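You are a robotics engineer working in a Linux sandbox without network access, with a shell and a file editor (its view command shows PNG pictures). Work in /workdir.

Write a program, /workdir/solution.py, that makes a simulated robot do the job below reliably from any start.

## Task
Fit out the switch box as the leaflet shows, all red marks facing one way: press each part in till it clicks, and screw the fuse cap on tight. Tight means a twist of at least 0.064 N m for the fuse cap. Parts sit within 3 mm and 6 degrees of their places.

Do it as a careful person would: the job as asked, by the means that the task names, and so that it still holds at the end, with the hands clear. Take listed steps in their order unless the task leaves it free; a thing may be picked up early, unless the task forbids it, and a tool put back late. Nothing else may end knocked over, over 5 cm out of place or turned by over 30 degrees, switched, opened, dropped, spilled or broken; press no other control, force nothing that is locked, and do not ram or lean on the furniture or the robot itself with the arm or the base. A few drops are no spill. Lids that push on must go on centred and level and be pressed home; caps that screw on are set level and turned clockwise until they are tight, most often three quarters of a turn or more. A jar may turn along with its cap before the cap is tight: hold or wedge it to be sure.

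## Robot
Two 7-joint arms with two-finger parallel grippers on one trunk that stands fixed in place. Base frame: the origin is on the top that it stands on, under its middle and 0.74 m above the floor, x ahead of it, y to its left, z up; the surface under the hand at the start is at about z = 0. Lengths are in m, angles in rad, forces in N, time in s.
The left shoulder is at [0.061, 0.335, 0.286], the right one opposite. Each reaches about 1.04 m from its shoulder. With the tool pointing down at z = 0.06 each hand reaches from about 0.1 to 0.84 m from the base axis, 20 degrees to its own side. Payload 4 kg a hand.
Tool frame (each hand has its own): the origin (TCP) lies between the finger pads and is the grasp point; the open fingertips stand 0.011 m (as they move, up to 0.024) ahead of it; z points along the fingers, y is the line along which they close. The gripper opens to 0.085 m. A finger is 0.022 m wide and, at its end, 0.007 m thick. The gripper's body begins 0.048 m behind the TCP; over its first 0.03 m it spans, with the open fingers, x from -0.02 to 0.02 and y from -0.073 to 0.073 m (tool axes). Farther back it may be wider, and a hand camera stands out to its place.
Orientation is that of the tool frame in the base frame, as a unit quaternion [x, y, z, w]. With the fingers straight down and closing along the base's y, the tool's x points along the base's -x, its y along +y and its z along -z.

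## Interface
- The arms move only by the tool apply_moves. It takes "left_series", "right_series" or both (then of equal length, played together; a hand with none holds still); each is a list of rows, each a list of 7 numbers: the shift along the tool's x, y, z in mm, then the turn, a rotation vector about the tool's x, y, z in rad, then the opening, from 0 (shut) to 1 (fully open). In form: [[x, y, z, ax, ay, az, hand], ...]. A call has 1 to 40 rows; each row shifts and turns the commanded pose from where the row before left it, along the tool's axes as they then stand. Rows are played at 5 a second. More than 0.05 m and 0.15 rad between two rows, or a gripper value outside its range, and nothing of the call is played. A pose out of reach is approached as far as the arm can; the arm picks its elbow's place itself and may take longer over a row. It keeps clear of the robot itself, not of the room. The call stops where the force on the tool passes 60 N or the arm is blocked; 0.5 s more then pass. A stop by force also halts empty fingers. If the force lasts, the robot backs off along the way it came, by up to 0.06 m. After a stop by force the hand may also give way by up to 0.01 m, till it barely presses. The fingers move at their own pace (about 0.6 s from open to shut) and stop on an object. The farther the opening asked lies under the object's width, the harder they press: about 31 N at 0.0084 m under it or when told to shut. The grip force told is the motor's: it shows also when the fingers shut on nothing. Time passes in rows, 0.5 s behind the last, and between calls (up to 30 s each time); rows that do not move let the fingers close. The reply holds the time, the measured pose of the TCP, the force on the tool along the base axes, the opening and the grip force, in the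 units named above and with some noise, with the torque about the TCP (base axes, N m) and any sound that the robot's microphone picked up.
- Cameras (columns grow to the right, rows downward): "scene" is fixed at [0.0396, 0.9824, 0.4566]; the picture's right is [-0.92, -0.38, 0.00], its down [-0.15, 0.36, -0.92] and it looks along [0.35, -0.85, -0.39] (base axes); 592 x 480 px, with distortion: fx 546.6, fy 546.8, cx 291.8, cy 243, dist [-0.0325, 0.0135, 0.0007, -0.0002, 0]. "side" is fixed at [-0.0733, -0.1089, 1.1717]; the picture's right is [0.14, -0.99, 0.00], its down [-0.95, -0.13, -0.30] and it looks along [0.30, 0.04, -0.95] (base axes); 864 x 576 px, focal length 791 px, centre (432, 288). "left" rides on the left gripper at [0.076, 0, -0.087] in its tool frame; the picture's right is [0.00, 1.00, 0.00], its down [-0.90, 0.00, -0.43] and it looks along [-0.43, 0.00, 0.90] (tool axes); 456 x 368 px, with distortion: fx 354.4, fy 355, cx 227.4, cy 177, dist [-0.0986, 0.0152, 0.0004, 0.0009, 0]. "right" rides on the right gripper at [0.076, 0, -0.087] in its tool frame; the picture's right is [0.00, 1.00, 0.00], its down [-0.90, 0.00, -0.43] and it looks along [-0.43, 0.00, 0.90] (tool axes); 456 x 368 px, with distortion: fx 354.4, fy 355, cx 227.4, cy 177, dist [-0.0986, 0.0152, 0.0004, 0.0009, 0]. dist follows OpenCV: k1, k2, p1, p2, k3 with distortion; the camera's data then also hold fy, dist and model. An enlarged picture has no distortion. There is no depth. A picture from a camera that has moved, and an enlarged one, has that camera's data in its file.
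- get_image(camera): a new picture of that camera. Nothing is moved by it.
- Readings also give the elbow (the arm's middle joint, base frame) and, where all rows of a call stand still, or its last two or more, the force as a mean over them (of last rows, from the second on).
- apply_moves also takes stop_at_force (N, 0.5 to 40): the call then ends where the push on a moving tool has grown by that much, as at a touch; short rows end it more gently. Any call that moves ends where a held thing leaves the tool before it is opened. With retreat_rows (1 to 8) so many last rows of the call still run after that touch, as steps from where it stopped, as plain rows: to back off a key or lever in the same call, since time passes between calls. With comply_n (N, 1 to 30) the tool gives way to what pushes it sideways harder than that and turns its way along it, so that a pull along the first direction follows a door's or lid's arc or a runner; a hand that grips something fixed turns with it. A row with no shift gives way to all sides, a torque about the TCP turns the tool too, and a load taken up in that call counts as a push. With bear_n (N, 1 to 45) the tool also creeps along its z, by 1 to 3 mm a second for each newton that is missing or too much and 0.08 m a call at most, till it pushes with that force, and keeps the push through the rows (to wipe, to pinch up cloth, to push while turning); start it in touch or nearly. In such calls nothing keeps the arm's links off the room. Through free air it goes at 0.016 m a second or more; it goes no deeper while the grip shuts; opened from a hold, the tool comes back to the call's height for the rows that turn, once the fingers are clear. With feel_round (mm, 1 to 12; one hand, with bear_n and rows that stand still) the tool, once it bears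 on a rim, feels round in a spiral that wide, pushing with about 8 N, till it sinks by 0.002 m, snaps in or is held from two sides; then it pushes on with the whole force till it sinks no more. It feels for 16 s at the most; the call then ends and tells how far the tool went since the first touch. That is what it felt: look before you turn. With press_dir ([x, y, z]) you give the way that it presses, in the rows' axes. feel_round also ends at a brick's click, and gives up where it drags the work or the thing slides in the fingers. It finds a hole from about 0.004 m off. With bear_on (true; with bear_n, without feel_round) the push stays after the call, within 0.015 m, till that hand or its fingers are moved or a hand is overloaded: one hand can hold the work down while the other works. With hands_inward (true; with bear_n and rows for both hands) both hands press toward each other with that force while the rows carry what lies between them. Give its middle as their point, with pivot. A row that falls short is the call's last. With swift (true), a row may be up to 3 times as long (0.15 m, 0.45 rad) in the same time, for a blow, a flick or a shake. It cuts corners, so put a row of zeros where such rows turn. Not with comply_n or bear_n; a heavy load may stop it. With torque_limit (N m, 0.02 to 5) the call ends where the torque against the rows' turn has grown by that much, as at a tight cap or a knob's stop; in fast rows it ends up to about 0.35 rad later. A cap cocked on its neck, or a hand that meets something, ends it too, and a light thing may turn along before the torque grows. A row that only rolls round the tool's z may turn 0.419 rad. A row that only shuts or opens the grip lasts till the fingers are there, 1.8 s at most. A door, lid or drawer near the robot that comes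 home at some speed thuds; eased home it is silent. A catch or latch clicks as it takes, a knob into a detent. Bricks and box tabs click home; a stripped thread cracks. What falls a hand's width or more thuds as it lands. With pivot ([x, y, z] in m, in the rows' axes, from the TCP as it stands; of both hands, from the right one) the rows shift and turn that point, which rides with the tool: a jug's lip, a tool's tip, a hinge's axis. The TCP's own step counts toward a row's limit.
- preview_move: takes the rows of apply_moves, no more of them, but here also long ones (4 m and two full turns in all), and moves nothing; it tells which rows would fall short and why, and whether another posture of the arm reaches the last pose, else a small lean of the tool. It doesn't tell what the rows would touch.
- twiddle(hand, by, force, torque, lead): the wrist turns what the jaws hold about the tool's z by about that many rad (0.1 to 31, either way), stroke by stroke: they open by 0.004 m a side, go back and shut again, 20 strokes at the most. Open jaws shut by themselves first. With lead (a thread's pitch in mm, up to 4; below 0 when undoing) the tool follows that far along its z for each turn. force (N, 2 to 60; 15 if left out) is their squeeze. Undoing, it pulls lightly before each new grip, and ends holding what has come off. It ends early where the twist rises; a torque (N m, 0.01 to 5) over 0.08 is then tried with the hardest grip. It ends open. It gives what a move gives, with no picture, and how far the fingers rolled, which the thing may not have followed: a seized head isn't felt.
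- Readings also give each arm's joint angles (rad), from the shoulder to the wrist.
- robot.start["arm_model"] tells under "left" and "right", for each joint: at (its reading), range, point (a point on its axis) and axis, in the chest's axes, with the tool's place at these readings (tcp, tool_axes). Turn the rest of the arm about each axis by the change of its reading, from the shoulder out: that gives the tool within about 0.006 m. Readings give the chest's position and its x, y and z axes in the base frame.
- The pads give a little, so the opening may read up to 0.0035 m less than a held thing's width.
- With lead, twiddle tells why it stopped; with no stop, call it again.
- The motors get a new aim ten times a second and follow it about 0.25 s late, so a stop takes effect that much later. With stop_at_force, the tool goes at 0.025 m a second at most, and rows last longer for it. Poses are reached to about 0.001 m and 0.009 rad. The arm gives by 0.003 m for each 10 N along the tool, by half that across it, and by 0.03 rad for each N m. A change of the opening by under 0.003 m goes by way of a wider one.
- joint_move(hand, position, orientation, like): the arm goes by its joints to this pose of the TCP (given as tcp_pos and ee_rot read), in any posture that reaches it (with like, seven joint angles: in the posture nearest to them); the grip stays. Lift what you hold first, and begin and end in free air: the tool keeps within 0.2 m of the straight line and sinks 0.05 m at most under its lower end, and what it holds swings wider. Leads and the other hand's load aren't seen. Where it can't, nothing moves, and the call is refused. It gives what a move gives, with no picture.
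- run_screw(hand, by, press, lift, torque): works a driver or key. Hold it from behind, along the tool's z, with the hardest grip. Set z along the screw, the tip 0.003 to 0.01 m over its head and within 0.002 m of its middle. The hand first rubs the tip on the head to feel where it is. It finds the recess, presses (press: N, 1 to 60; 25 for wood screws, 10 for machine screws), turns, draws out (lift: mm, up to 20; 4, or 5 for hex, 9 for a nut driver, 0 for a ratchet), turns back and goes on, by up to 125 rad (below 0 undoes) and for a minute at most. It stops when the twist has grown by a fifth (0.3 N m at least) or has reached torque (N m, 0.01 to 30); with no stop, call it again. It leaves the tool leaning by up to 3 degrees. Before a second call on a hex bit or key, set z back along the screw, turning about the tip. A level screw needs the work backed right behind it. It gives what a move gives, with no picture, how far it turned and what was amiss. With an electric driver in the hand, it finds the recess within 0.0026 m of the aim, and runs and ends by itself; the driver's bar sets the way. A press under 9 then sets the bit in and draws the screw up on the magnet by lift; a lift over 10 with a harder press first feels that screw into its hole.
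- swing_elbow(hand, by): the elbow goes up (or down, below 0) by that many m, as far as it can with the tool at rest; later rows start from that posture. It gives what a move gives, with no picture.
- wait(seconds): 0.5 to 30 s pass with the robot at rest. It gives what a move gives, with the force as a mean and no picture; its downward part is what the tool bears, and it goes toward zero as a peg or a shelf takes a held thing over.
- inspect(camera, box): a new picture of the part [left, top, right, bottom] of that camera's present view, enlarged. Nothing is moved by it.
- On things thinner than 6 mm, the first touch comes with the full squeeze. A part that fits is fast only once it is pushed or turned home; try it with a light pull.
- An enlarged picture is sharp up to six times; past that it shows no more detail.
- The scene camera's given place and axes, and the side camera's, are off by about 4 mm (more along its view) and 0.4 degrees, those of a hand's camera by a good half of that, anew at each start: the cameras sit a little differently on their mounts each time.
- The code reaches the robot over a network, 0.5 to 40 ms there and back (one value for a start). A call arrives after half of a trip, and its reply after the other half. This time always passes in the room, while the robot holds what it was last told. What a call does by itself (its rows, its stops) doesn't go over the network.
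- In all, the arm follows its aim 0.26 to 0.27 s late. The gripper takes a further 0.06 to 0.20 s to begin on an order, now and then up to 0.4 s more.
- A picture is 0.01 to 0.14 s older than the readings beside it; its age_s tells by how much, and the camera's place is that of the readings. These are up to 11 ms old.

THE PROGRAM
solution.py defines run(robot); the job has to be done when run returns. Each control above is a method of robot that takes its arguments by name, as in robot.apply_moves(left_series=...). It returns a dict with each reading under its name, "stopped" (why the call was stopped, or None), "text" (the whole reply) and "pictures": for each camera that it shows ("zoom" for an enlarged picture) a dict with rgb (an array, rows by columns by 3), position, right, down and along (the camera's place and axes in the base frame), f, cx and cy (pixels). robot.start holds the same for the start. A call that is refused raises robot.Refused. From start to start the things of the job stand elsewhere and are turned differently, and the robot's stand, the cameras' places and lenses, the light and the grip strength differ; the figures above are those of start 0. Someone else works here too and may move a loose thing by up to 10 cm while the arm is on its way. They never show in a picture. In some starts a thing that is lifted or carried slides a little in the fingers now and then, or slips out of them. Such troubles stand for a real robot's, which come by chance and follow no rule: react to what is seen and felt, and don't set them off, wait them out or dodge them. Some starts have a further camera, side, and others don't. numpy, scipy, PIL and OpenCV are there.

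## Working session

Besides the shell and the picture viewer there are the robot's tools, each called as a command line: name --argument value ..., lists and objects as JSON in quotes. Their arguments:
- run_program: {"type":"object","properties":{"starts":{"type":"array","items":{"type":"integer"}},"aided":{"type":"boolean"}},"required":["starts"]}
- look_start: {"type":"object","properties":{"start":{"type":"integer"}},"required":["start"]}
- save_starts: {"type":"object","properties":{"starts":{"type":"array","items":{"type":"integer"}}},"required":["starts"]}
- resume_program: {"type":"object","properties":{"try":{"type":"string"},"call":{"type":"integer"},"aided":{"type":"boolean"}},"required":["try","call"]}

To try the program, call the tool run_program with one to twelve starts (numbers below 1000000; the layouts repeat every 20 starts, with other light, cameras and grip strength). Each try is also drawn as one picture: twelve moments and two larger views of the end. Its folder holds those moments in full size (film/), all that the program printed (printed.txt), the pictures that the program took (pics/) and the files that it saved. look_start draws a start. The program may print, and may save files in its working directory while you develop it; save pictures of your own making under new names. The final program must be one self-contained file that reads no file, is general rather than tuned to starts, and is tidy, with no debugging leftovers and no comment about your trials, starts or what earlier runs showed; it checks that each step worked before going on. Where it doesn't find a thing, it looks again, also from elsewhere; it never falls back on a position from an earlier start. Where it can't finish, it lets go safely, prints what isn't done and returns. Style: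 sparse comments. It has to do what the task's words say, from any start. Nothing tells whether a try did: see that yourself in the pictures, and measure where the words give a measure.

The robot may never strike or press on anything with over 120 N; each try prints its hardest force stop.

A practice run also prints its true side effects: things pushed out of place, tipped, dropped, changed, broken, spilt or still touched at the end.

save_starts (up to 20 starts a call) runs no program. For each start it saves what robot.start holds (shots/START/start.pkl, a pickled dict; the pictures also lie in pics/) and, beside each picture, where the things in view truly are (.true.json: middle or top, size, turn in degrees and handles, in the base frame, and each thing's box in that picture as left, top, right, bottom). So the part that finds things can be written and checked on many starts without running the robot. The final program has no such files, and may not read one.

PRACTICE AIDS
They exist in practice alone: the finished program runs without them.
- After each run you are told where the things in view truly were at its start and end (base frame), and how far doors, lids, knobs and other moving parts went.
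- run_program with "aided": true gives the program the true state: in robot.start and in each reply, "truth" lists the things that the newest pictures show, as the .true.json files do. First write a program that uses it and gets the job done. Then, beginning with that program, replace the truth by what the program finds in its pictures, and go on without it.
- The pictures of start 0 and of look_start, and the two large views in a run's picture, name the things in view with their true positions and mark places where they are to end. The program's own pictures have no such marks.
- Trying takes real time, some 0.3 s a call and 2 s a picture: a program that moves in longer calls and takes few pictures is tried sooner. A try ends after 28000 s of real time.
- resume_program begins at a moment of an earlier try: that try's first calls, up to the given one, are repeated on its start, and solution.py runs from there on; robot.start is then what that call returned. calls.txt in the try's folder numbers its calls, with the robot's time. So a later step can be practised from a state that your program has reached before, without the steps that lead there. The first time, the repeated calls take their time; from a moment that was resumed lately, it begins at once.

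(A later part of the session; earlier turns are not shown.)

View /tmp/m.png

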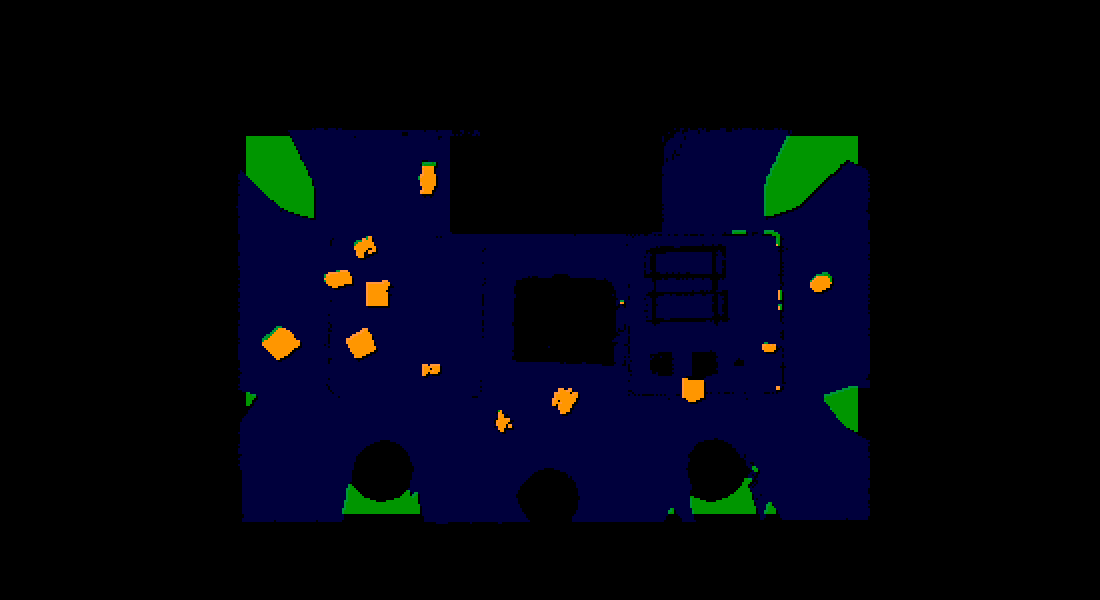

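```bash
cd /workdir && wc -l src/*.py && cat my/mk.sh && cat src/see.py
```

```text
  121 src/arm.py
  153 src/find.py
  346 src/geom.py
   27 src/hand.py
  290 src/job.py
   56 src/kin.py
   69 src/parts.py
  119 src/plan.py
  134 src/room.py
  290 src/scout.py
  139 src/see.py
 1744 total
#!/bin/bash
# mk.sh [dev] [out]: builds solution.py
cd /workdir; python3 - "$@" <<'P'
import re,sys
parts=[re.sub(r'(?m)^from (geom|kin|parts|find|hand|see|arm|room|plan|scout) import \*\n','',open(f'src/{m}.py').read()).strip('\n') for m in 'geom parts find hand see kin arm room plan scout job'.split()]
s='\n\n\n'.join(parts)+'\n'
if sys.argv[1:2]==['dev']: s+=open('my/devtail.py').read()
open(sys.argv[2] if sys.argv[2:] else 'solution.py','w').write(s)
P
from hand import *

PARTS = {'pilot lamp': 1, 'narrow switch': 2, 'three-pin socket': 1, 'fan regulator': 1, 'fuse holder': 1, 'two-pin socket': 1,
         'wide switch': 1, 'frame': 2, 'fuse': 1, 'knob': 1, 'fuse cap': 1, 'adaptor': 1, 'night lamp': 1}
FREE = (0.004, 0.004, 0.004, 0.15, 0.15, 0.15)
LEVEL = (0.004, 0.004, 0.003, 1e-4, 1e-4, 0.1)
FINE = (2, 1.2, 0.7, 0.5)


class Thing:
    def __init__(self, kind, T, fit=1.0, views=()):
        self.kind, self.shape, self.T, self.fit, self.views = kind, SHAPES[kind], T, fit, list(views)
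        self.sure = fit > (0.9, 0.78 if self.upright else 1, 0.68, 0.63)[len(views)]
        self.worth, self.looks, self.failed = 0, 0, []

    @property
    def middle(self):
        return apply(self.T, self.shape.middle)

    @property
    def corners(self):
        return apply(self.T, self.shape.corners)

    @property
    def upright(self):
        return self.T[2, 2] > 0.996

    @property
    def solid(self):
        return self.sure or self.fit > 0.62

    def distance(self, P):
        return self.shape.distance(apply(inv(self.T), P))

    def failures(self, arm, G):
        """How often a grasp like each of G has gone wrong with this arm."""
        return sum((np.abs(self.T @ G - T)[:, :3, :3].max((1, 2)) < 0.3) * 1.0 for by, T in self.failed if by is arm)


def judged(kind, T, views, slack, axes=np.eye(3)):
    """The thing of this kind that fits the pictures best near pose T. A frame's brown is too like wood to count in full."""
    T = refine(SHAPES[kind], views, T, slack, FINE, axes)
    fit, area, share = verdict(SHAPES[kind], views, T)
    fit *= 1.17 if kind == 'frame' else 1
    thing = Thing(kind, T, fit * min(1, 0.4 + 0.7 * share), views)
    thing.worth = (fit - 0.55) * area
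    return thing


def bare(view):
    wood, blue, brown = (LIKENESS[view.colour, PAINT[p]] for p in ('wood', 'blue', 'brown'))
    seam = np.minimum(*(cv2.dilate(m, np.ones((5, 5))) for m in (wood, blue))) > 0.5
    return seam | (wood + blue > 0.3) & (brown < 0.7)


def unclaimed(view, things):
    free = view.open > 0
    for thing in things:
        if thing.kind != 'tray':
            margin = 0.015 if thing.kind in ('leaflet', 'trunk', 'arm base') else 0.003
            claimed = view.cover(thing.shape, thing.T, 1 + int(margin * view.f / view.eye[2]))
            if thing.kind == 'rack':
                claimed &= np.max([LIKENESS[view.colour, PAINT[p]] for p in ('cream', 'red', 'green', 'yellow', 'brown')], 0) < 0.95
            free &= ~claimed
    return free


def novelty(shape, T, view, free):
    i, area = shape.spots_seen(apply(inv(T), view.eye))
    return view.pick(free, apply(T, shape.spot[i])) @ area / max(area.sum(), 1)


def blobs(view, free, framing):
    """Points, a little above the ground, of each patch of the free pixels that is frame-coloured, or else not bare."""
    size = int(np.clip(0.003 * view.f / view.eye[2], 2, 9))
    odd = ~bare(view) & free & ((LIKENESS[view.colour, PAINT['brown']] > 0.7) == framing)
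    odd = cv2.morphologyEx(np.uint8(odd), cv2.MORPH_OPEN, np.ones((size, size)))
    _, label = cv2.connectedComponents(cv2.dilate(odd, np.ones((size * (12 if framing else 1),) * 2)))
    label *= odd
    for k in 1 + np.argsort(-np.bincount(label.ravel())[1:]):
        P = view.ground(np.argwhere(label == k)[:, ::-1].astype(float), 0.015)
        if len(P) / view.scale(P.mean(0)) ** 2 > (300 if framing else 50) * MM ** 2:
            yield P


def guesses(views, P, kinds, upright, floor):
    """Kinds and poses of what shows at the points P, the likeliest first."""
    found, view = [], views[-1]
    for kind in kinds:
        shape, step = SHAPES[kind], 0.003 if kind == 'fuse' else 0.005
        places = view.ground(view.project(P), floor + shape.middle[2]) * (X + Y) + floor * Z
        if kind == 'frame':
            places = (places[::len(P) // 100 + 1, None] + np.r_[level(ring(0.027, 16), 0), level(ring(0.027, 16), 0.009)]).reshape(-1, 3)
        places = np.unique((places / [step, step, MM]).round(), axis=0) * [step, step, MM]
        standing = upright or kind == 'frame'
        T, score = search(shape, views, resting(shape, turns(shape, step, standing), places[::len(places) // 1500 + 1]), step, standing)
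        found += [(s / shape.radius, kind, guess) for s, guess in zip(score, T)]
    return [guess[1:] for guess in sorted(found, key=lambda guess: -guess[0])]


def identify(views, P, kinds, free, earlier=(), floor=0.002):
    """The thing that best explains the free pixels at the points P, standing if it can be; None if there is none."""
    def new(kind, T):
        return novelty(SHAPES[kind], T, views[-1], free) > 0.3

    best = None
    for upright, slack in ((True, LEVEL), (False, FREE)):
        starts = itertools.islice((guess for guess in guesses(views, P, kinds, upright, floor) if new(*guess)), 10)
        things = [thing for thing in (judged(*guess, views, slack) for guess in starts) if new(thing.kind, thing.T)]
        for thing in earlier:
            if thing.upright == upright:
                things.append(judged(thing.kind, thing.T, views, slack))
                things[-1].worth += 0.03 * abs(things[-1].worth)
        if things:
            top = max(things, key=lambda thing: thing.worth)
            if top.shape.symmetry == 1:
                things += [judged(top.kind, top.T @ pose(rot(Z, k * np.pi / 2)), views, slack) for k in (1, 2, 3)]
            top = max(things, key=lambda thing: thing.worth)
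            best = top if not best or top.fit > best.fit + 0.03 else best
        if best and best.fit > 0.8:
            break
    return best


def striped(T, view):
    """The knob's pose turned to where its red stripe points."""
    face = np.c_[np.mgrid[-13:13:0.2, -13:13:0.2].reshape(2, -1).T * MM, np.full(130 ** 2, 0.0169)]
    red = face[LIKENESS[view.pick(view.colour, apply(T, face)), PAINT['red']] > 0.5, :2]
    if len(red) < 300:
        return T
    axis = np.linalg.eigh(np.cov(red.T))[1][:, 1]
    x, y = axis * np.sign(axis @ red.mean(0))
    return T @ pose(rot(Z, np.arctan2(-x, y)))


def twins(shape, T, fine=False):
    """The poses in which the shape looks as at T."""
    n = 360 if fine and shape.symmetry > 2 else shape.symmetry
    return np.array([T @ pose(R) for R in rot(Z, np.arange(n) * 2 * np.pi / n)])
```

```bash
cd /workdir && cat src/scout.py
```

```text
from plan import *

LOOKS = 40
HELD = (0.0001, 0.0002, 0.002, 0.003, 0.03, 0.003)
SLID = 0.0025
FLOOR = 0.004


def cells(P):
    return tuple(np.moveaxis(((P - GROUND[0, 0]) / CELL)[..., :2].round().astype(int).clip(0, np.array(GROUND.shape[:2]) - 1), -1, 0))


def around(p, radius):
    return p + np.concatenate([level(ring(r, 12), 0) for r in np.arange(0, radius, 0.004)])


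class Scout:
    """Finds things with the hand cameras and keeps track of them."""

    def __init__(self, room):
        self.room, self.wanted = room, dict(PARTS)
        self.doubt()

    def doubt(self, spot=None):
        """Forgets which ground was seen bare, so that it is looked over anew, first round the spot."""
        self.clear, self.odd, self.interest = np.zeros((3, *GROUND.shape[:2]), np.float32) + np.float32([0, 0, 1])[:, None, None]
        if spot is not None:
            self.odd += np.exp(-np.linalg.norm(GROUND - spot * (X + Y), axis=2) / 0.08)

    def look(self, arm, P=None, pad=0, at=None):
        """A picture in which all known things but the one looked at count as being in the way."""
        view = arm.picture(P, pad)
        others = [thing for thing in self.room.things + [arm.held] if thing and thing is not at and thing.solid]
        view.blockers = [(gripper(arm.gap, False), arm.T, 0.001)] + [(thing.shape, thing.T, -0.0005) for thing in others]
        for shape, T, _ in view.blockers[:1] + [(t.shape, t.T, 0) for t in others if t.kind in ('trunk', 'arm base') or t is arm.held]:
            view.open[view.cover(shape, T, int(view.f / 100))] = 0
        return view

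    def visit(self, spot, distance, arms=None, eyes=()):
        """Brings a camera to where it sees the spot well, from another side than the given eyes."""
        room, found, tries = self.room, [], 0
        R = np.array([rot(Z, turn) @ rot(Y, lean) @ DOWN for turn in np.arange(24) * np.pi / 12 for lean in (0, 0.25, -0.25)])
        for arm in arms or room.arms:
            for far in (1, 1.25, 1.6):
                T = np.array([pose(r, spot - r @ (arm.camera[:3, 3] + arm.camera[:3, 2] * distance * far)) for r in R])
                T = aloft(T, arm.outline())
                q, valid = arm.chain.solve(T)
                eye = (T @ arm.camera)[:, :3, 3]
                cost = 0.3 * np.abs(q - arm.q).max(1) + 4 * np.arccos(-T[:, 2, 2].clip(-1, 1)) + 3 * (far - 1) + (arm is not room.active)
                cost += 5 * max(np.linalg.norm(spot[:2] - arm.chain.shoulder[:2]) - 0.55, 0)
                cost += sum(3 * np.maximum(unit((eye - spot)[:, :2]) @ unit((other - spot)[:2]), 0) for other in eyes)
                found += [(cost[i], arm, T[i], q[i], eye[i]) for i in np.flatnonzero(valid)]
        target = spot + level(ring(0.03, 6), 0.01)
        for i, (cost, arm, T, q, eye) in enumerate(found):
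            hidden = sum(t.shape.hides(apply(inv(t.T), target), apply(inv(t.T), eye)).mean() for t in room.of('leaflet', 'trunk', 'arm base'))
            found[i] = cost + 8 * hidden, arm, T, q
        for _, arm, T, q in sorted(found, key=lambda option: option[0]):
            if room.spare(arm, q[None], arm.outline())[0] > 0.025:
                try:
                    room.travel(arm, T)
                    return arm
                except Trouble:
                    tries += 1
                    if tries > 3:
                        raise
        raise Trouble('no place to look from')

    def survey(self):
        """Looks all round with both hands and finds the table, the leaflet, the box and the trays."""
        room, views = self.room, {}
        room.things = room.of('trunk', 'arm base')
        for arm in room.arms:
            arm.line(lifted(arm.T, 0.36 - arm.T[2, 3]))
        for arm, y in zip(room.arms, (0.28, -0.25)):
            T = np.array([pose(R @ DOWN, (0.3, y, 0.36)) for R in rot(Z, np.arange(5) * np.pi / 2.5)])
            q, valid = arm.chain.solve(T)
            views[arm] = []
            for i in np.argsort(-q[:, 6] * arm.q[6]):
                if valid[i] and next(room.routes(arm, T[i]), None):
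                    room.move(arm, T[i])
                    views[arm].append(self.look(arm))
        every = sum(views.values(), [])
        room.table, top = find_table(every)
        leaflet = Thing('leaflet', find_leaflet(every, room.table, top))
        room.box = Thing('box', find_box(SHAPES['box'], every, GROUND[::5, ::5][self.inside(GROUND[::5, ::5])]))
        room.things += [leaflet, room.box]
        room.choose_homes()
        for arm in room.arms[::-1]:
            self.calibrate(arm)
            for view in views[arm]:
                view.T = view.given @ arm.mount
        leaflet.T = refine(leaflet.shape, every, leaflet.T, FLAT, (8, 5, 3, 2))
        room.things += [Thing('tray', T) for T in find_trays(every)]
        if room.of('tray'):
            T = np.array([tray.T @ pose(R, 0.004 * Z) for tray in room.of('tray') for R in rot(Z, np.arange(4) * np.pi / 2)])
            rack = refine(SHAPES['rack'], every, search(SHAPES['rack'], every, T, 0.006, True, 2)[0][0], FLAT)
            room.things += [Thing('rack', rack)] + [Thing(kind, rack @ pose(p=np.multiply(at, MM)), 0.6) for kind, at in RACK_PLACES]
        for view in every:
            self.note(view)

    def calibrate(self, arm):
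        """Measures how the arm's camera sits on its mount, by the box seen from all sides."""
        box = self.room.box
        for _ in range(4):
            views = []
            for distance in (0.42, 0.3, 0.42, 0.3):
                self.visit(box.middle, distance, [arm], [view.eye for view in views])
                views.append(self.look(arm, box.corners, 0.015, box))
            starts = [refine(box.shape, views, box.T @ pose(R), FLAT, (8, 5, 3)) for R in rot(Z, np.array([0, np.pi]))]
            T, mount = calibrate(box.shape, views, max(starts, key=lambda T: support(box.shape, views, T, 0.003)), FLAT)
            if min(support(box.shape, [view], T)[0] for view in views) > BOX_SEEN:
                box.T, arm.mount = T, mount
                return
            self.find_box(arm)
        raise Trouble('the box was not made out')

    def find_box(self, arm):
        box, eyes = self.room.box, []
        for _ in range(3):
            self.visit(box.middle, 0.42, [arm], eyes)
            view = self.look(arm, at=box)
            eyes.append(view.eye)
            T = find_box(box.shape, [view], GROUND[::3, ::3][np.linalg.norm(GROUND[::3, ::3] - box.middle, axis=2) < 0.2])
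            if support(box.shape, [view], T, 0.002)[0] > BOX_SEEN:
                box.T = T
                return self.room.choose_homes()
        raise Trouble('the box was not found')

    def track_box(self, arm):
        """Measures where the box stands now; finds it anew, from higher up, if it has been moved."""
        box = self.room.box
        view = self.look(arm, at=box)
        T = refine(box.shape, [view], box.T, (0.003, 0.003, 1e-4, 1e-4, 1e-4, 0.01))
        there = support(box.shape, [view], T)[0] > BOX_SEEN
        if there:
            box.T = T
        else:
            self.find_box(arm)
        return there

    def track_held(self, arm):
        """Corrects the grasp if the part has sunk or swung in the fingers. One camera can't tell slides along its view."""
        part, tool = arm.held, arm.T
        view = self.look(arm, part.corners, 0.012, part)
        axes = np.c_[np.cross(tool[:3, 1], Z), tool[:3, 1], Z]
        axes, pads = Rot.from_matrix(axes).as_matrix(), apply(tool, (tip(arm.gap) - 0.004) * Z)
        slides = np.array([[aside * MM, 0, -drop * MM, 0, turn, 0] for aside in (0, -3, 3) for drop in range(-6, 13) for turn in np.arange(-9, 10) * 0.06])
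        T = np.array([nudge(part.T, np.kron(np.eye(2), axes) @ slide, pads) for slide in slides])
        likeliest = np.argsort(-rate(part.shape, view, T, 0.002).reshape(3, -1))
        tries = [(part.T, 0)] + [(T.reshape(3, -1, 4, 4)[k, i], 0.07 + 0.07 * (k > 0)) for k in range(3) for i in likeliest[k, :3]]
        seen = max(((judged(part.kind, T, [view], HELD, axes), doubt) for T, doubt in tries), key=lambda t: t[0].fit - t[1])[0]
        if np.linalg.norm(seen.corners - part.corners, axis=1).max() > SLID:
            part.T = seen.T
        if part.kind == 'knob':
            part.T = striped(part.T, view)
        arm.grasp = inv(part.T) @ tool

    def inside(self, P):
        return ((P[..., :2] > self.room.table[0] + 0.02) & (P[..., :2] < self.room.table[1] - 0.02)).all(-1)

    def missing(self):
        return [kind for kind, count in self.wanted.items() if sum(part.sure for part in self.room.of(kind)) < count]

    def kinds(self, framing):
        """What an unknown thing may be. The fuse is too plain to be looked for unless it is missing."""
        return [kind for kind, count in self.wanted.items()
                if count and (kind == 'frame') == framing and (kind != 'fuse' or kind in self.missing())]

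    def fresh(self, view, framing):
        """The patches in the view that nothing known explains and where no other view showed bare ground."""
        for P in blobs(view, unclaimed(view, self.room.things), framing):
            inside = self.inside(P)
            if inside.mean() > 0.5:
                covered = np.unique(np.c_[cells(view.ground(view.project(P[inside]), FLOOR))], axis=0)
                if framing or (self.clear[tuple(covered.T)] == 0).sum() > 2:
                    yield P[inside]

    def note(self, view):
        """Marks the ground that shows bare or odd, and drops parts that prove not to be there."""
        ground = bare(view) & (view.open > 0)
        for part in self.room.of(*PARTS):
            if part.kind not in ('frame', 'fuse') and view.pick(ground, apply(part.T, part.shape.spot)).mean() > 0.75:
                self.forget(part)
        size = int(0.005 * view.f / view.eye[2]) | 1
        self.clear[view.pick(cv2.erode(np.uint8(ground), np.ones((size, size))), GROUND + FLOOR * Z) > 0] = 1
        for P in self.fresh(view, False):
            self.odd[cells(P)] = 1

    def forget(self, part):
        if part in self.room.things:
            self.room.things.remove(part)
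        if part.sure:
            self.doubt(part.middle)
        else:
            self.clear[np.linalg.norm(GROUND - part.middle * (X + Y), axis=2) < 0.025] = 1

    def settled(self, part):
        """The part set level on what it stands on, if it stands."""
        if part.kind in ('fuse', 'frame') and part.T[2, 2] < 0:
            part.T = part.T @ pose(rot(X, np.pi), 2 * part.shape.middle[2] * Z)
        view, shape, found = part.views[-1], part.shape, []
        R = rot(Z, np.arctan2(part.T[1, 0], part.T[0, 0]))
        for z in (0.054, 0.042, 0.023, 0.011, 0.004, 0) if part.upright else ():
            T = pose(R, view.ground(view.project(part.middle), z + shape.middle[2]) - R @ shape.middle)
            foot = apply(T, shape.cloud[shape.cloud[:, 2] < MM])
            borne = any(((t.distance(foot - MM * Z) < 0) & (t.distance(foot + MM * Z) > 0)).any() for t in self.room.of('tray', 'rack', 'box'))
            if abs(z - part.T[2, 3]) < 0.012 and (borne or z == 0):
                found.append(judged(part.kind, T, part.views, FLAT))
        part = next((thing for thing in found if thing.fit > max(t.fit for t in found + [part]) - 0.06), part)
        if part.kind == 'knob':
            part.T = striped(part.T, view)
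        return part

    def make_out(self, views, P, kinds, earlier=()):
        part = identify(views, P, kinds, unclaimed(views[-1], self.room.things), earlier)
        return part and self.settled(part)

    def scan(self, arm):
        """Looks at the ground under the camera and, while parts are missing, makes out whatever is new on it."""
        room, view = self.room, self.look(arm)
        self.note(view)
        whole = cv2.erode(np.uint8(~view.cover(*view.blockers[0][:2], int(view.f / 100))), np.ones((9, 9)), borderValue=0)
        self.interest[view.pick(cv2.erode(whole * view.open, np.ones((45, 45)), borderValue=0), GROUND) > 0] *= 0.2
        for framing in (True, False):
            for P in self.fresh(view, framing):
                if not set(self.missing()) & set(self.kinds(framing)) or not framing and not view.pick(whole, P).all():
                    continue
                close, area = view if framing else self.look(arm, P, 0.03), view.scale(P.mean(0)) ** -2
                for _ in range(3):
                    part = self.make_out([close], P, self.kinds(framing))
                    if not part or part.fit < 0.45:
                        break
                    room.things.append(part)
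                    P = P[~close.pick(close.cover(part.shape, part.T, int(close.f / 150)), P)]
                    if not part.solid or len(P) * area < (300 if framing else 100) * MM ** 2:
                        break

    def examine(self, arm, part):
        """Looks closely at a part and puts what is really there in its place, if anything is."""
        view, framing = self.look(arm, part.corners, 0.02, part), part.kind == 'frame'
        self.room.things.remove(part)
        P = apply(part.T, part.shape.spot) if framing else around(part.middle, 0.015)
        seen = self.make_out([view], P, self.kinds(framing), [part])
        if not seen.sure and part.views:
            both = self.make_out(part.views[-2:] + [view], P, self.kinds(framing), [part, seen])
            if both.fit > min(seen.fit - 0.1, 0.62) and verdict(both.shape, [view], both.T)[0] > 0.5:
                seen = both
        if seen.fit < 0.52:
            self.forget(part)
            return None
        if seen.kind == part.kind:
            seen.T = min(twins(seen.shape, seen.T, True), key=lambda T: np.abs(T - part.T).sum())
        seen.failed, seen.looks = part.failed, part.looks + 1
        self.room.things.append(seen)
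        return seen

    def unknown(self):
        """For each ground cell, how much it is worth a look."""
        unknown = np.uint8(self.inside(GROUND) & (self.clear == 0))
        for thing in self.room.things:
            if thing.kind != 'tray':
                for points, _ in thing.shape.solids:
                    hull = cv2.convexHull(np.int32(cells(apply(thing.T, points * MM))[::-1]).T.copy())
                    cv2.polylines(cv2.fillConvexPoly(unknown, hull, 0), [hull], True, 0, 5)
        return cv2.morphologyEx(unknown, cv2.MORPH_OPEN, np.ones((2, 2))) * self.interest

    def seek(self, kind=None):
        """Looks about till all parts are known for sure, though not for long once the given kind is."""
        room = self.room
        for look in range(LOOKS):
            missing = self.missing()
            if not missing:
                room.things = [thing for thing in room.things if thing.sure]
            if not missing or look > 8 and any(part.sure for part in room.of(kind)):
                return
            unknown = self.unknown()
            odd, unseen = (cv2.GaussianBlur(m, (0, 0), 6) * 72 * np.pi for m in (unknown * self.odd, unknown))
            unsure = [part for part in room.of(*PARTS) if not part.sure and part.looks < 4]
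            part = max(unsure, key=lambda part: part.fit + 0.2 * (part.kind in missing), default=None)
            if part and (odd.max() < 5 or part.kind in missing):
                arm = self.visit(part.middle, 0.3 if part.kind == 'frame' else 0.25, eyes=[view.eye for view in part.views])
                self.examine(arm, part)
                self.scan(arm)
            elif unseen.max() > 5:
                spot = GROUND.reshape(-1, 3)[np.argmax(odd if odd.max() >= 5 else unseen)]
                self.interest[np.linalg.norm(GROUND - spot, axis=2) < 0.06] *= 0.3
                self.scan(self.visit(spot, 0.34))
            else:
                room.things = [thing for thing in room.things if thing.kind not in PARTS]
                self.doubt()
```

```bash
cd /workdir && cat src/job.py
```

```text
from scout import *

# The leaflet's steps: kind, place of its foot in the box's frame, and height of the foot where it first touches (mm).
BACK_ROW = ('pilot lamp', 'narrow switch', 'three-pin socket', 'fan regulator')
FRONT_ROW = ('fuse holder', 'narrow switch', 'two-pin socket', 'wide switch')
STEPS = [(kind, (x, y, 24), 42) for y, row in zip(SLOT_Y, (BACK_ROW, FRONT_ROW)) for x, kind in zip(SLOT_X, row)]
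STEPS += [('frame', (0, y, 42), 54) for y in SLOT_Y]
STEPS += [('fuse', (SLOT_X[0], SLOT_Y[1], 36), 60), ('knob', (SLOT_X[3], SLOT_Y[0], 54), 65), ('fuse cap', (SLOT_X[0], SLOT_Y[1], 58), 68),
          ('adaptor', (SLOT_X[2], SLOT_Y[0], 38.5), 54), ('night lamp', (SLOT_X[2], SLOT_Y[1], 38), 54)]
# Opening of the fingers, and height above the foot, at which the fingertips press a part home (mm).
PRESS = {kind: (37, 30) for kind in PARTS} | {'frame': (50, 10), 'fuse': (0, 31.7), 'knob': (0, 16.5), 'adaptor': (10, 48), 'night lamp': (0, 61)}
SILENT = ('fuse', 'fuse cap')
# Parts that would unlatch their module if they were pulled out again.
RIDERS = ('knob', 'adaptor', 'night lamp')
STIFFNESS = np.array([6700, 6700, 3300])
CAP_TWIST = 0.12
ATTEMPTS = 12


class Job:
    def __init__(self, robot):
        self.room = Room(robot)
        self.scout, self.planner = Scout(self.room), Planner(self.room)
        self.fitted = []

    def place(self, seat):
        return self.room.box.T @ pose(p=seat)

    def goals(self, kind, seat):
        """Poses in which the part may be let go at its seat, and their costs. The fuse may fall the last bit."""
        goals = twins(SHAPES[kind], self.place(seat))
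        if kind == 'fuse':
            return np.r_[lifted(goals, 0.005), lifted(goals, 0.011)], np.repeat([0, 0.5], len(goals))
        return goals, np.zeros(len(goals))

    def pick(self, arm, part, grasp):
        """Takes the part up, unless a closer look shows that it is not as thought."""
        room, planned = self.room, part.T @ grasp
        part.failed.append((arm, planned))
        room.rise(arm)
        arm.grip(WIDEST)
        room.travel(arm, backed(planned, STAND_OFF))
        seen = self.scout.examine(arm, part)
        self.scout.scan(arm)
        if seen not in room.things or not seen.sure:
            return False
        if seen.kind != part.kind or np.abs(seen.T - part.T)[:3].max(0) @ [1, 0, 1, 15] > 0.25:
            part.failed.pop()
            return False
        T, across = seen.T @ grasp, width(seen, grasp)
        opening, space = self.planner.opening(seen, grasp)
        if space < -0.0005:
            return False
        arm.grip(opening)
        arm.go(backed(T, 0.045))
        if arm.line(T, 0.005, stop_at_force=5) or np.linalg.norm(arm.T[:3, 3] - T[:3, 3]) > 0.003:
            arm.line(backed(T, 0.06))
            raise Trouble(f'the fingers did not get round the {part.kind}')
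        arm.grip(across - 0.01)
        off = inv(arm.T) @ T
        arm.held, arm.grasp = seen, grasp @ inv(pose(rot(Y, rotvec(off[:3, :3])[1]), off[:3, 3] * (X + Z)))
        room.things.remove(seen)
        if arm.gap > across + 0.002 or not arm.holding:
            self.let_go(arm, opening)
            self.scout.forget(seen)
            raise Trouble(f'the {part.kind} was not in the grip')
        room.rise(arm)
        return True

    def let_go(self, arm, opening):
        arm.held = None
        arm.grip(opening)
        arm.line(backed(arm.aim, 0.05), 0.015)
        self.room.rise(arm)

    def put_down(self, arm, goal):
        part = arm.held
        self.room.travel(arm, aloft(goal @ arm.grasp, arm.outline()))
        self.scout.track_held(arm)
        arm.go(lifted(goal, 0.012) @ arm.grasp)
        arm.line(lifted(goal, -0.004) @ arm.grasp, 0.001, stop_at_force=2.5)
        part.views = []
        self.room.things.append(part)
        self.let_go(arm, arm.span + 0.016)

    def recover(self):
        """Frees both hands, putting down what they hold."""
        for arm in self.room.arms:
            if arm.held and not arm.holding:
                self.scout.forget(arm.held)
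                arm.held = None
            self.room.rise(arm)
            for attitude in (np.eye(3), arm.held.T[:3, :3]) if arm.held else ():
                goal = self.planner.goal(arm, *self.planner.stages(arm.held, attitude[None]))
                if goal is not None:
                    self.put_down(arm, goal)
                    break

    def staging(self, part):
        """A plan to put the part down on free ground: upright if that can be done, else on its side."""
        for attitudes in (np.eye(3)[None], rot(np.array([X, -X, Y, -Y]), np.pi / 2)):
            plan = self.planner.transfer(part, *self.planner.stages(part, attitudes), False)
            if plan:
                return plan

    def fetch(self, kind, seat):
        """Takes up a part so that it can be fitted, and gives the arm; or else brings it a step nearer to that."""
        self.scout.seek(kind)
        if not self.room.of(kind):
            raise Trouble(f'no {kind} was found')
        part = max(self.room.of(kind), key=lambda part: part.fit + part.sure - 0.1 * len(part.failed))
        plan = self.planner.transfer(part, *self.goals(kind, seat), True)
        detour = None if plan and plan[3] < 3 else self.staging(part)
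        if plan and (not detour or plan[3] < detour[3] + 1.5):
            return plan[0] if self.pick(plan[0], part, plan[1]) else None
        for thing in sorted(self.room.of(*PARTS), key=lambda thing: np.linalg.norm(thing.middle - part.middle)):
            if thing is not part and thing.sure and np.linalg.norm(thing.middle - part.middle) < thing.shape.radius + 0.08:
                detour = self.staging(thing)
            if detour:
                arm, grasp, goal, _ = detour
                if self.pick(arm, thing, grasp):
                    self.put_down(arm, goal)
                return None
        self.scout.forget(part)
        raise Trouble(f'no way to grip the {kind}')

    def line_up(self, arm, seat, entry):
        """Brings the held part to just over its seat, going by the newest pictures; gives its goal."""
        room, scout = self.room, self.scout
        for _ in range(5):
            goal = self.planner.goal(arm, *self.goals(arm.held.kind, seat))
            if goal is None:
                raise Trouble(f'the {arm.held.kind} cannot be fitted as it is held')
            place = inv(room.box.T) @ goal
            room.travel(arm, aloft(goal @ arm.grasp, arm.outline()))
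            for height in (0.008, 0.003):
                scout.track_held(arm)
                if not scout.track_box(arm):
                    break
                goal = room.box.T @ place
                if self.planner.goal(arm, goal[None], np.zeros(1)) is None:
                    break
                arm.go(lifted(goal, entry + height - goal[2, 3]) @ arm.grasp)
            else:
                return goal
        raise Trouble(f'the {arm.held.kind} could not be lined up')

    def push_in(self, arm, goal, entry):
        """Lowers the held part and presses it home; tells whether it got there."""
        part, clicks = arm.held, self.room.clicks
        stopped = arm.line(goal @ arm.grasp, 0.0013, stop_at_force=5)
        caught = stopped and part.T[2, 3] > entry - 0.003
        for force in (8,) if part.kind in SILENT else (18, 25):
            if arm.holding and self.room.clicks <= clicks and (caught or part.kind != 'fuse'):
                arm.rows([STILL] * 6, bear_n=force, press_dir=(-arm.T[2, :3]).tolist(), **{'feel_round': 3} if caught else {})
                caught = part.T[2, 3] > goal[2, 3] + 0.003
        return arm.holding and (self.room.clicks > clicks or -0.004 < part.T[2, 3] - goal[2, 3] < 0.003)

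    def ease(self, arm, push):
        """Takes the side load off the held part and bears on it lightly, so that letting go doesn't unlatch it."""
        arm.rows([STILL] * 3)
        load = (arm.read('contact_force') - push * Z) @ arm.T[:3, :3]
        arm.rows([[*np.clip(load / STIFFNESS / MM, -2, 2), 0, 0, 0], STILL])

    def screw(self, arm):
        """Turns the cap on till it is tight."""
        axis, span = apply(inv(arm.grasp), arm.held.shape.middle), arm.span
        free_turn = arm.chain.range[6, 1] - 0.15 - arm.q[6] * arm.chain.sign[6]
        if free_turn > 0.2:
            arm.rows([[0, 0, 0, 0, 0, 0.2]] * min(int(free_turn / 0.2), 20), bear_n=4, pivot=axis.tolist(), torque_limit=0.15)
        centred = pose(arm.T[:3, :3], apply(arm.T, axis * (X + Y)))
        arm.held = None
        arm.grip(span + 0.008)
        arm.go(centred)
        for _ in range(4):
            stopped = arm.call('twiddle', hand=arm.hand, by=6.3, force=15, torque=CAP_TWIST, lead=2)
            arm.aim, arm.opening = arm.T, arm.gap
            if stopped:
                break
        self.let_go(arm, arm.opening)
        return 'torque' in (stopped or '')

    def press(self, kind, seat):
        """Presses a fitted part home with the fingertips, on its rim or its top."""
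        room, (gap, height), turn = self.room, np.multiply(PRESS[kind], MM), 0
        if kind == 'three-pin socket' and 'adaptor' in dict(self.fitted):
            gap, turn = 0.0425, np.pi / 2
        G = np.array([pose(rot(Z, turn + k * np.pi) @ rot(Y, lean) @ DOWN) @ pose(p=-tip(gap) * Z) for k in (0, 1) for lean in (0, 0.2, -0.2)])
        G = lifted(G, height + 0.011 * np.abs(G[:, 2, 0]))
        costs = [strain(arm, self.place(seat) @ G, 0.05) + (arm is not room.active) * 0.1 for arm in room.arms]
        k, i = np.unravel_index(np.argmin(costs), np.shape(costs))
        arm, clicks = room.arms[k], room.clicks
        arm.grip(gap)
        for _ in range(3):
            room.travel(arm, aloft(self.place(seat) @ G[i], arm.outline()))
            if self.scout.track_box(arm):
                T = self.place(seat) @ G[i]
                arm.go(lifted(T, 0.022))
                arm.line(lifted(T, -0.002), 0.0015, stop_at_force=4)
                for force in (4,) if kind == 'fuse' else (15, 30):
                    if room.clicks <= clicks:
                        arm.rows([STILL] * 5, bear_n=force, press_dir=(-T[2, :3]).tolist())
                return room.rise(arm)

    def latch(self):
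        """Presses parts home, the newest and those near it first, till every one has been heard to click."""
        latching = [(kind, seat) for kind, seat in self.fitted if kind not in SILENT]
        for kind, seat in sorted(latching, key=lambda fitted: np.linalg.norm((fitted[1] - self.fitted[-1][1]) * [1, 1, 0.1]))[:5]:
            if self.room.clicks < len(latching):
                self.press(kind, seat)
        if self.room.clicks < len(latching):
            print(f'A click was not heard at the {self.fitted[-1][0]}, though all near it was pressed home.')
        self.room.readings['clicks'] = len(latching)

    def seated(self, arm, kind, seat):
        """Checks by eye that the part sits at its seat; if it does, it counts as a piece of the box from now on."""
        box = self.room.box
        view = self.scout.look(arm, apply(self.place(seat), SHAPES[kind].corners), 0.01)
        seen = judged(kind, self.place(seat), [view], (0.001, 0.001, 0.002, 0.01, 0.01, 0.02))
        if seen.fit < 0.5:
            return False
        solids, marks = ([(points + seat / MM, paint) for points, paint in pieces] for pieces in (seen.shape.solids, seen.shape.marks))
        box.shape = Shape(box.shape.solids + solids, box.shape.marks + marks, 2)
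        return True

    def fit(self, kind, seat, entry):
        room, arm = self.room, self.fetch(kind, seat)
        if not arm:
            return False
        clicks = room.clicks
        for last in (False, False, True):
            home = self.push_in(arm, self.line_up(arm, seat, entry), entry)
            if home and (room.clicks > clicks or last or kind in SILENT + RIDERS):
                break
            if not arm.holding:
                raise Trouble(f'the {kind} slipped')
            room.rise(arm)
            if home:
                room.readings['clicks'] = clicks
        else:
            raise Trouble(f'the {kind} did not go in')
        if kind == 'fuse cap':
            if not self.screw(arm):
                raise Trouble('the fuse cap did not get tight')
            seat = seat - 0.0035 * Z
        else:
            self.ease(arm, 0 if kind == 'fuse' else 4)
            self.let_go(arm, arm.span + 0.007)
        if not self.seated(arm, kind, seat):
            self.scout.doubt(room.box.middle)
            raise Trouble(f'the {kind} is not at its seat')
        self.fitted.append((kind, seat))
        self.scout.wanted[kind] -= 1
        return True

    def persist(self, action, *arguments):
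        """Tries an action till it no longer runs into trouble or asks to be done again."""
        for _ in range(ATTEMPTS):
            try:
                self.recover()
                if action(*arguments) is not False:
                    return
            except Trouble as trouble:
                print(f'Trying again: {trouble}.')
        raise Trouble('too many tries')

    def work(self):
        self.persist(self.scout.survey)
        self.persist(self.scout.seek)
        for kind, seat, entry in STEPS:
            self.persist(self.fit, kind, np.array(seat) * MM, entry * MM)
            if kind == 'fuse':
                self.persist(self.press, *self.fitted[-1])
            self.persist(self.latch)

    def finish(self):
        self.recover()
        for arm in self.room.arms:
            self.room.park(arm)


def run(robot):
    job = Job(robot)
    for stage in (job.work, job.finish):
        try:
            stage()
        except Trouble as trouble:
            print(f'Stopped: {trouble}.')
    undone = [kind for kind, _, _ in STEPS[len(job.fitted):]]
    print(f'Not done: {", ".join(undone)}.' if undone else 'The switch box is fitted out.')
```

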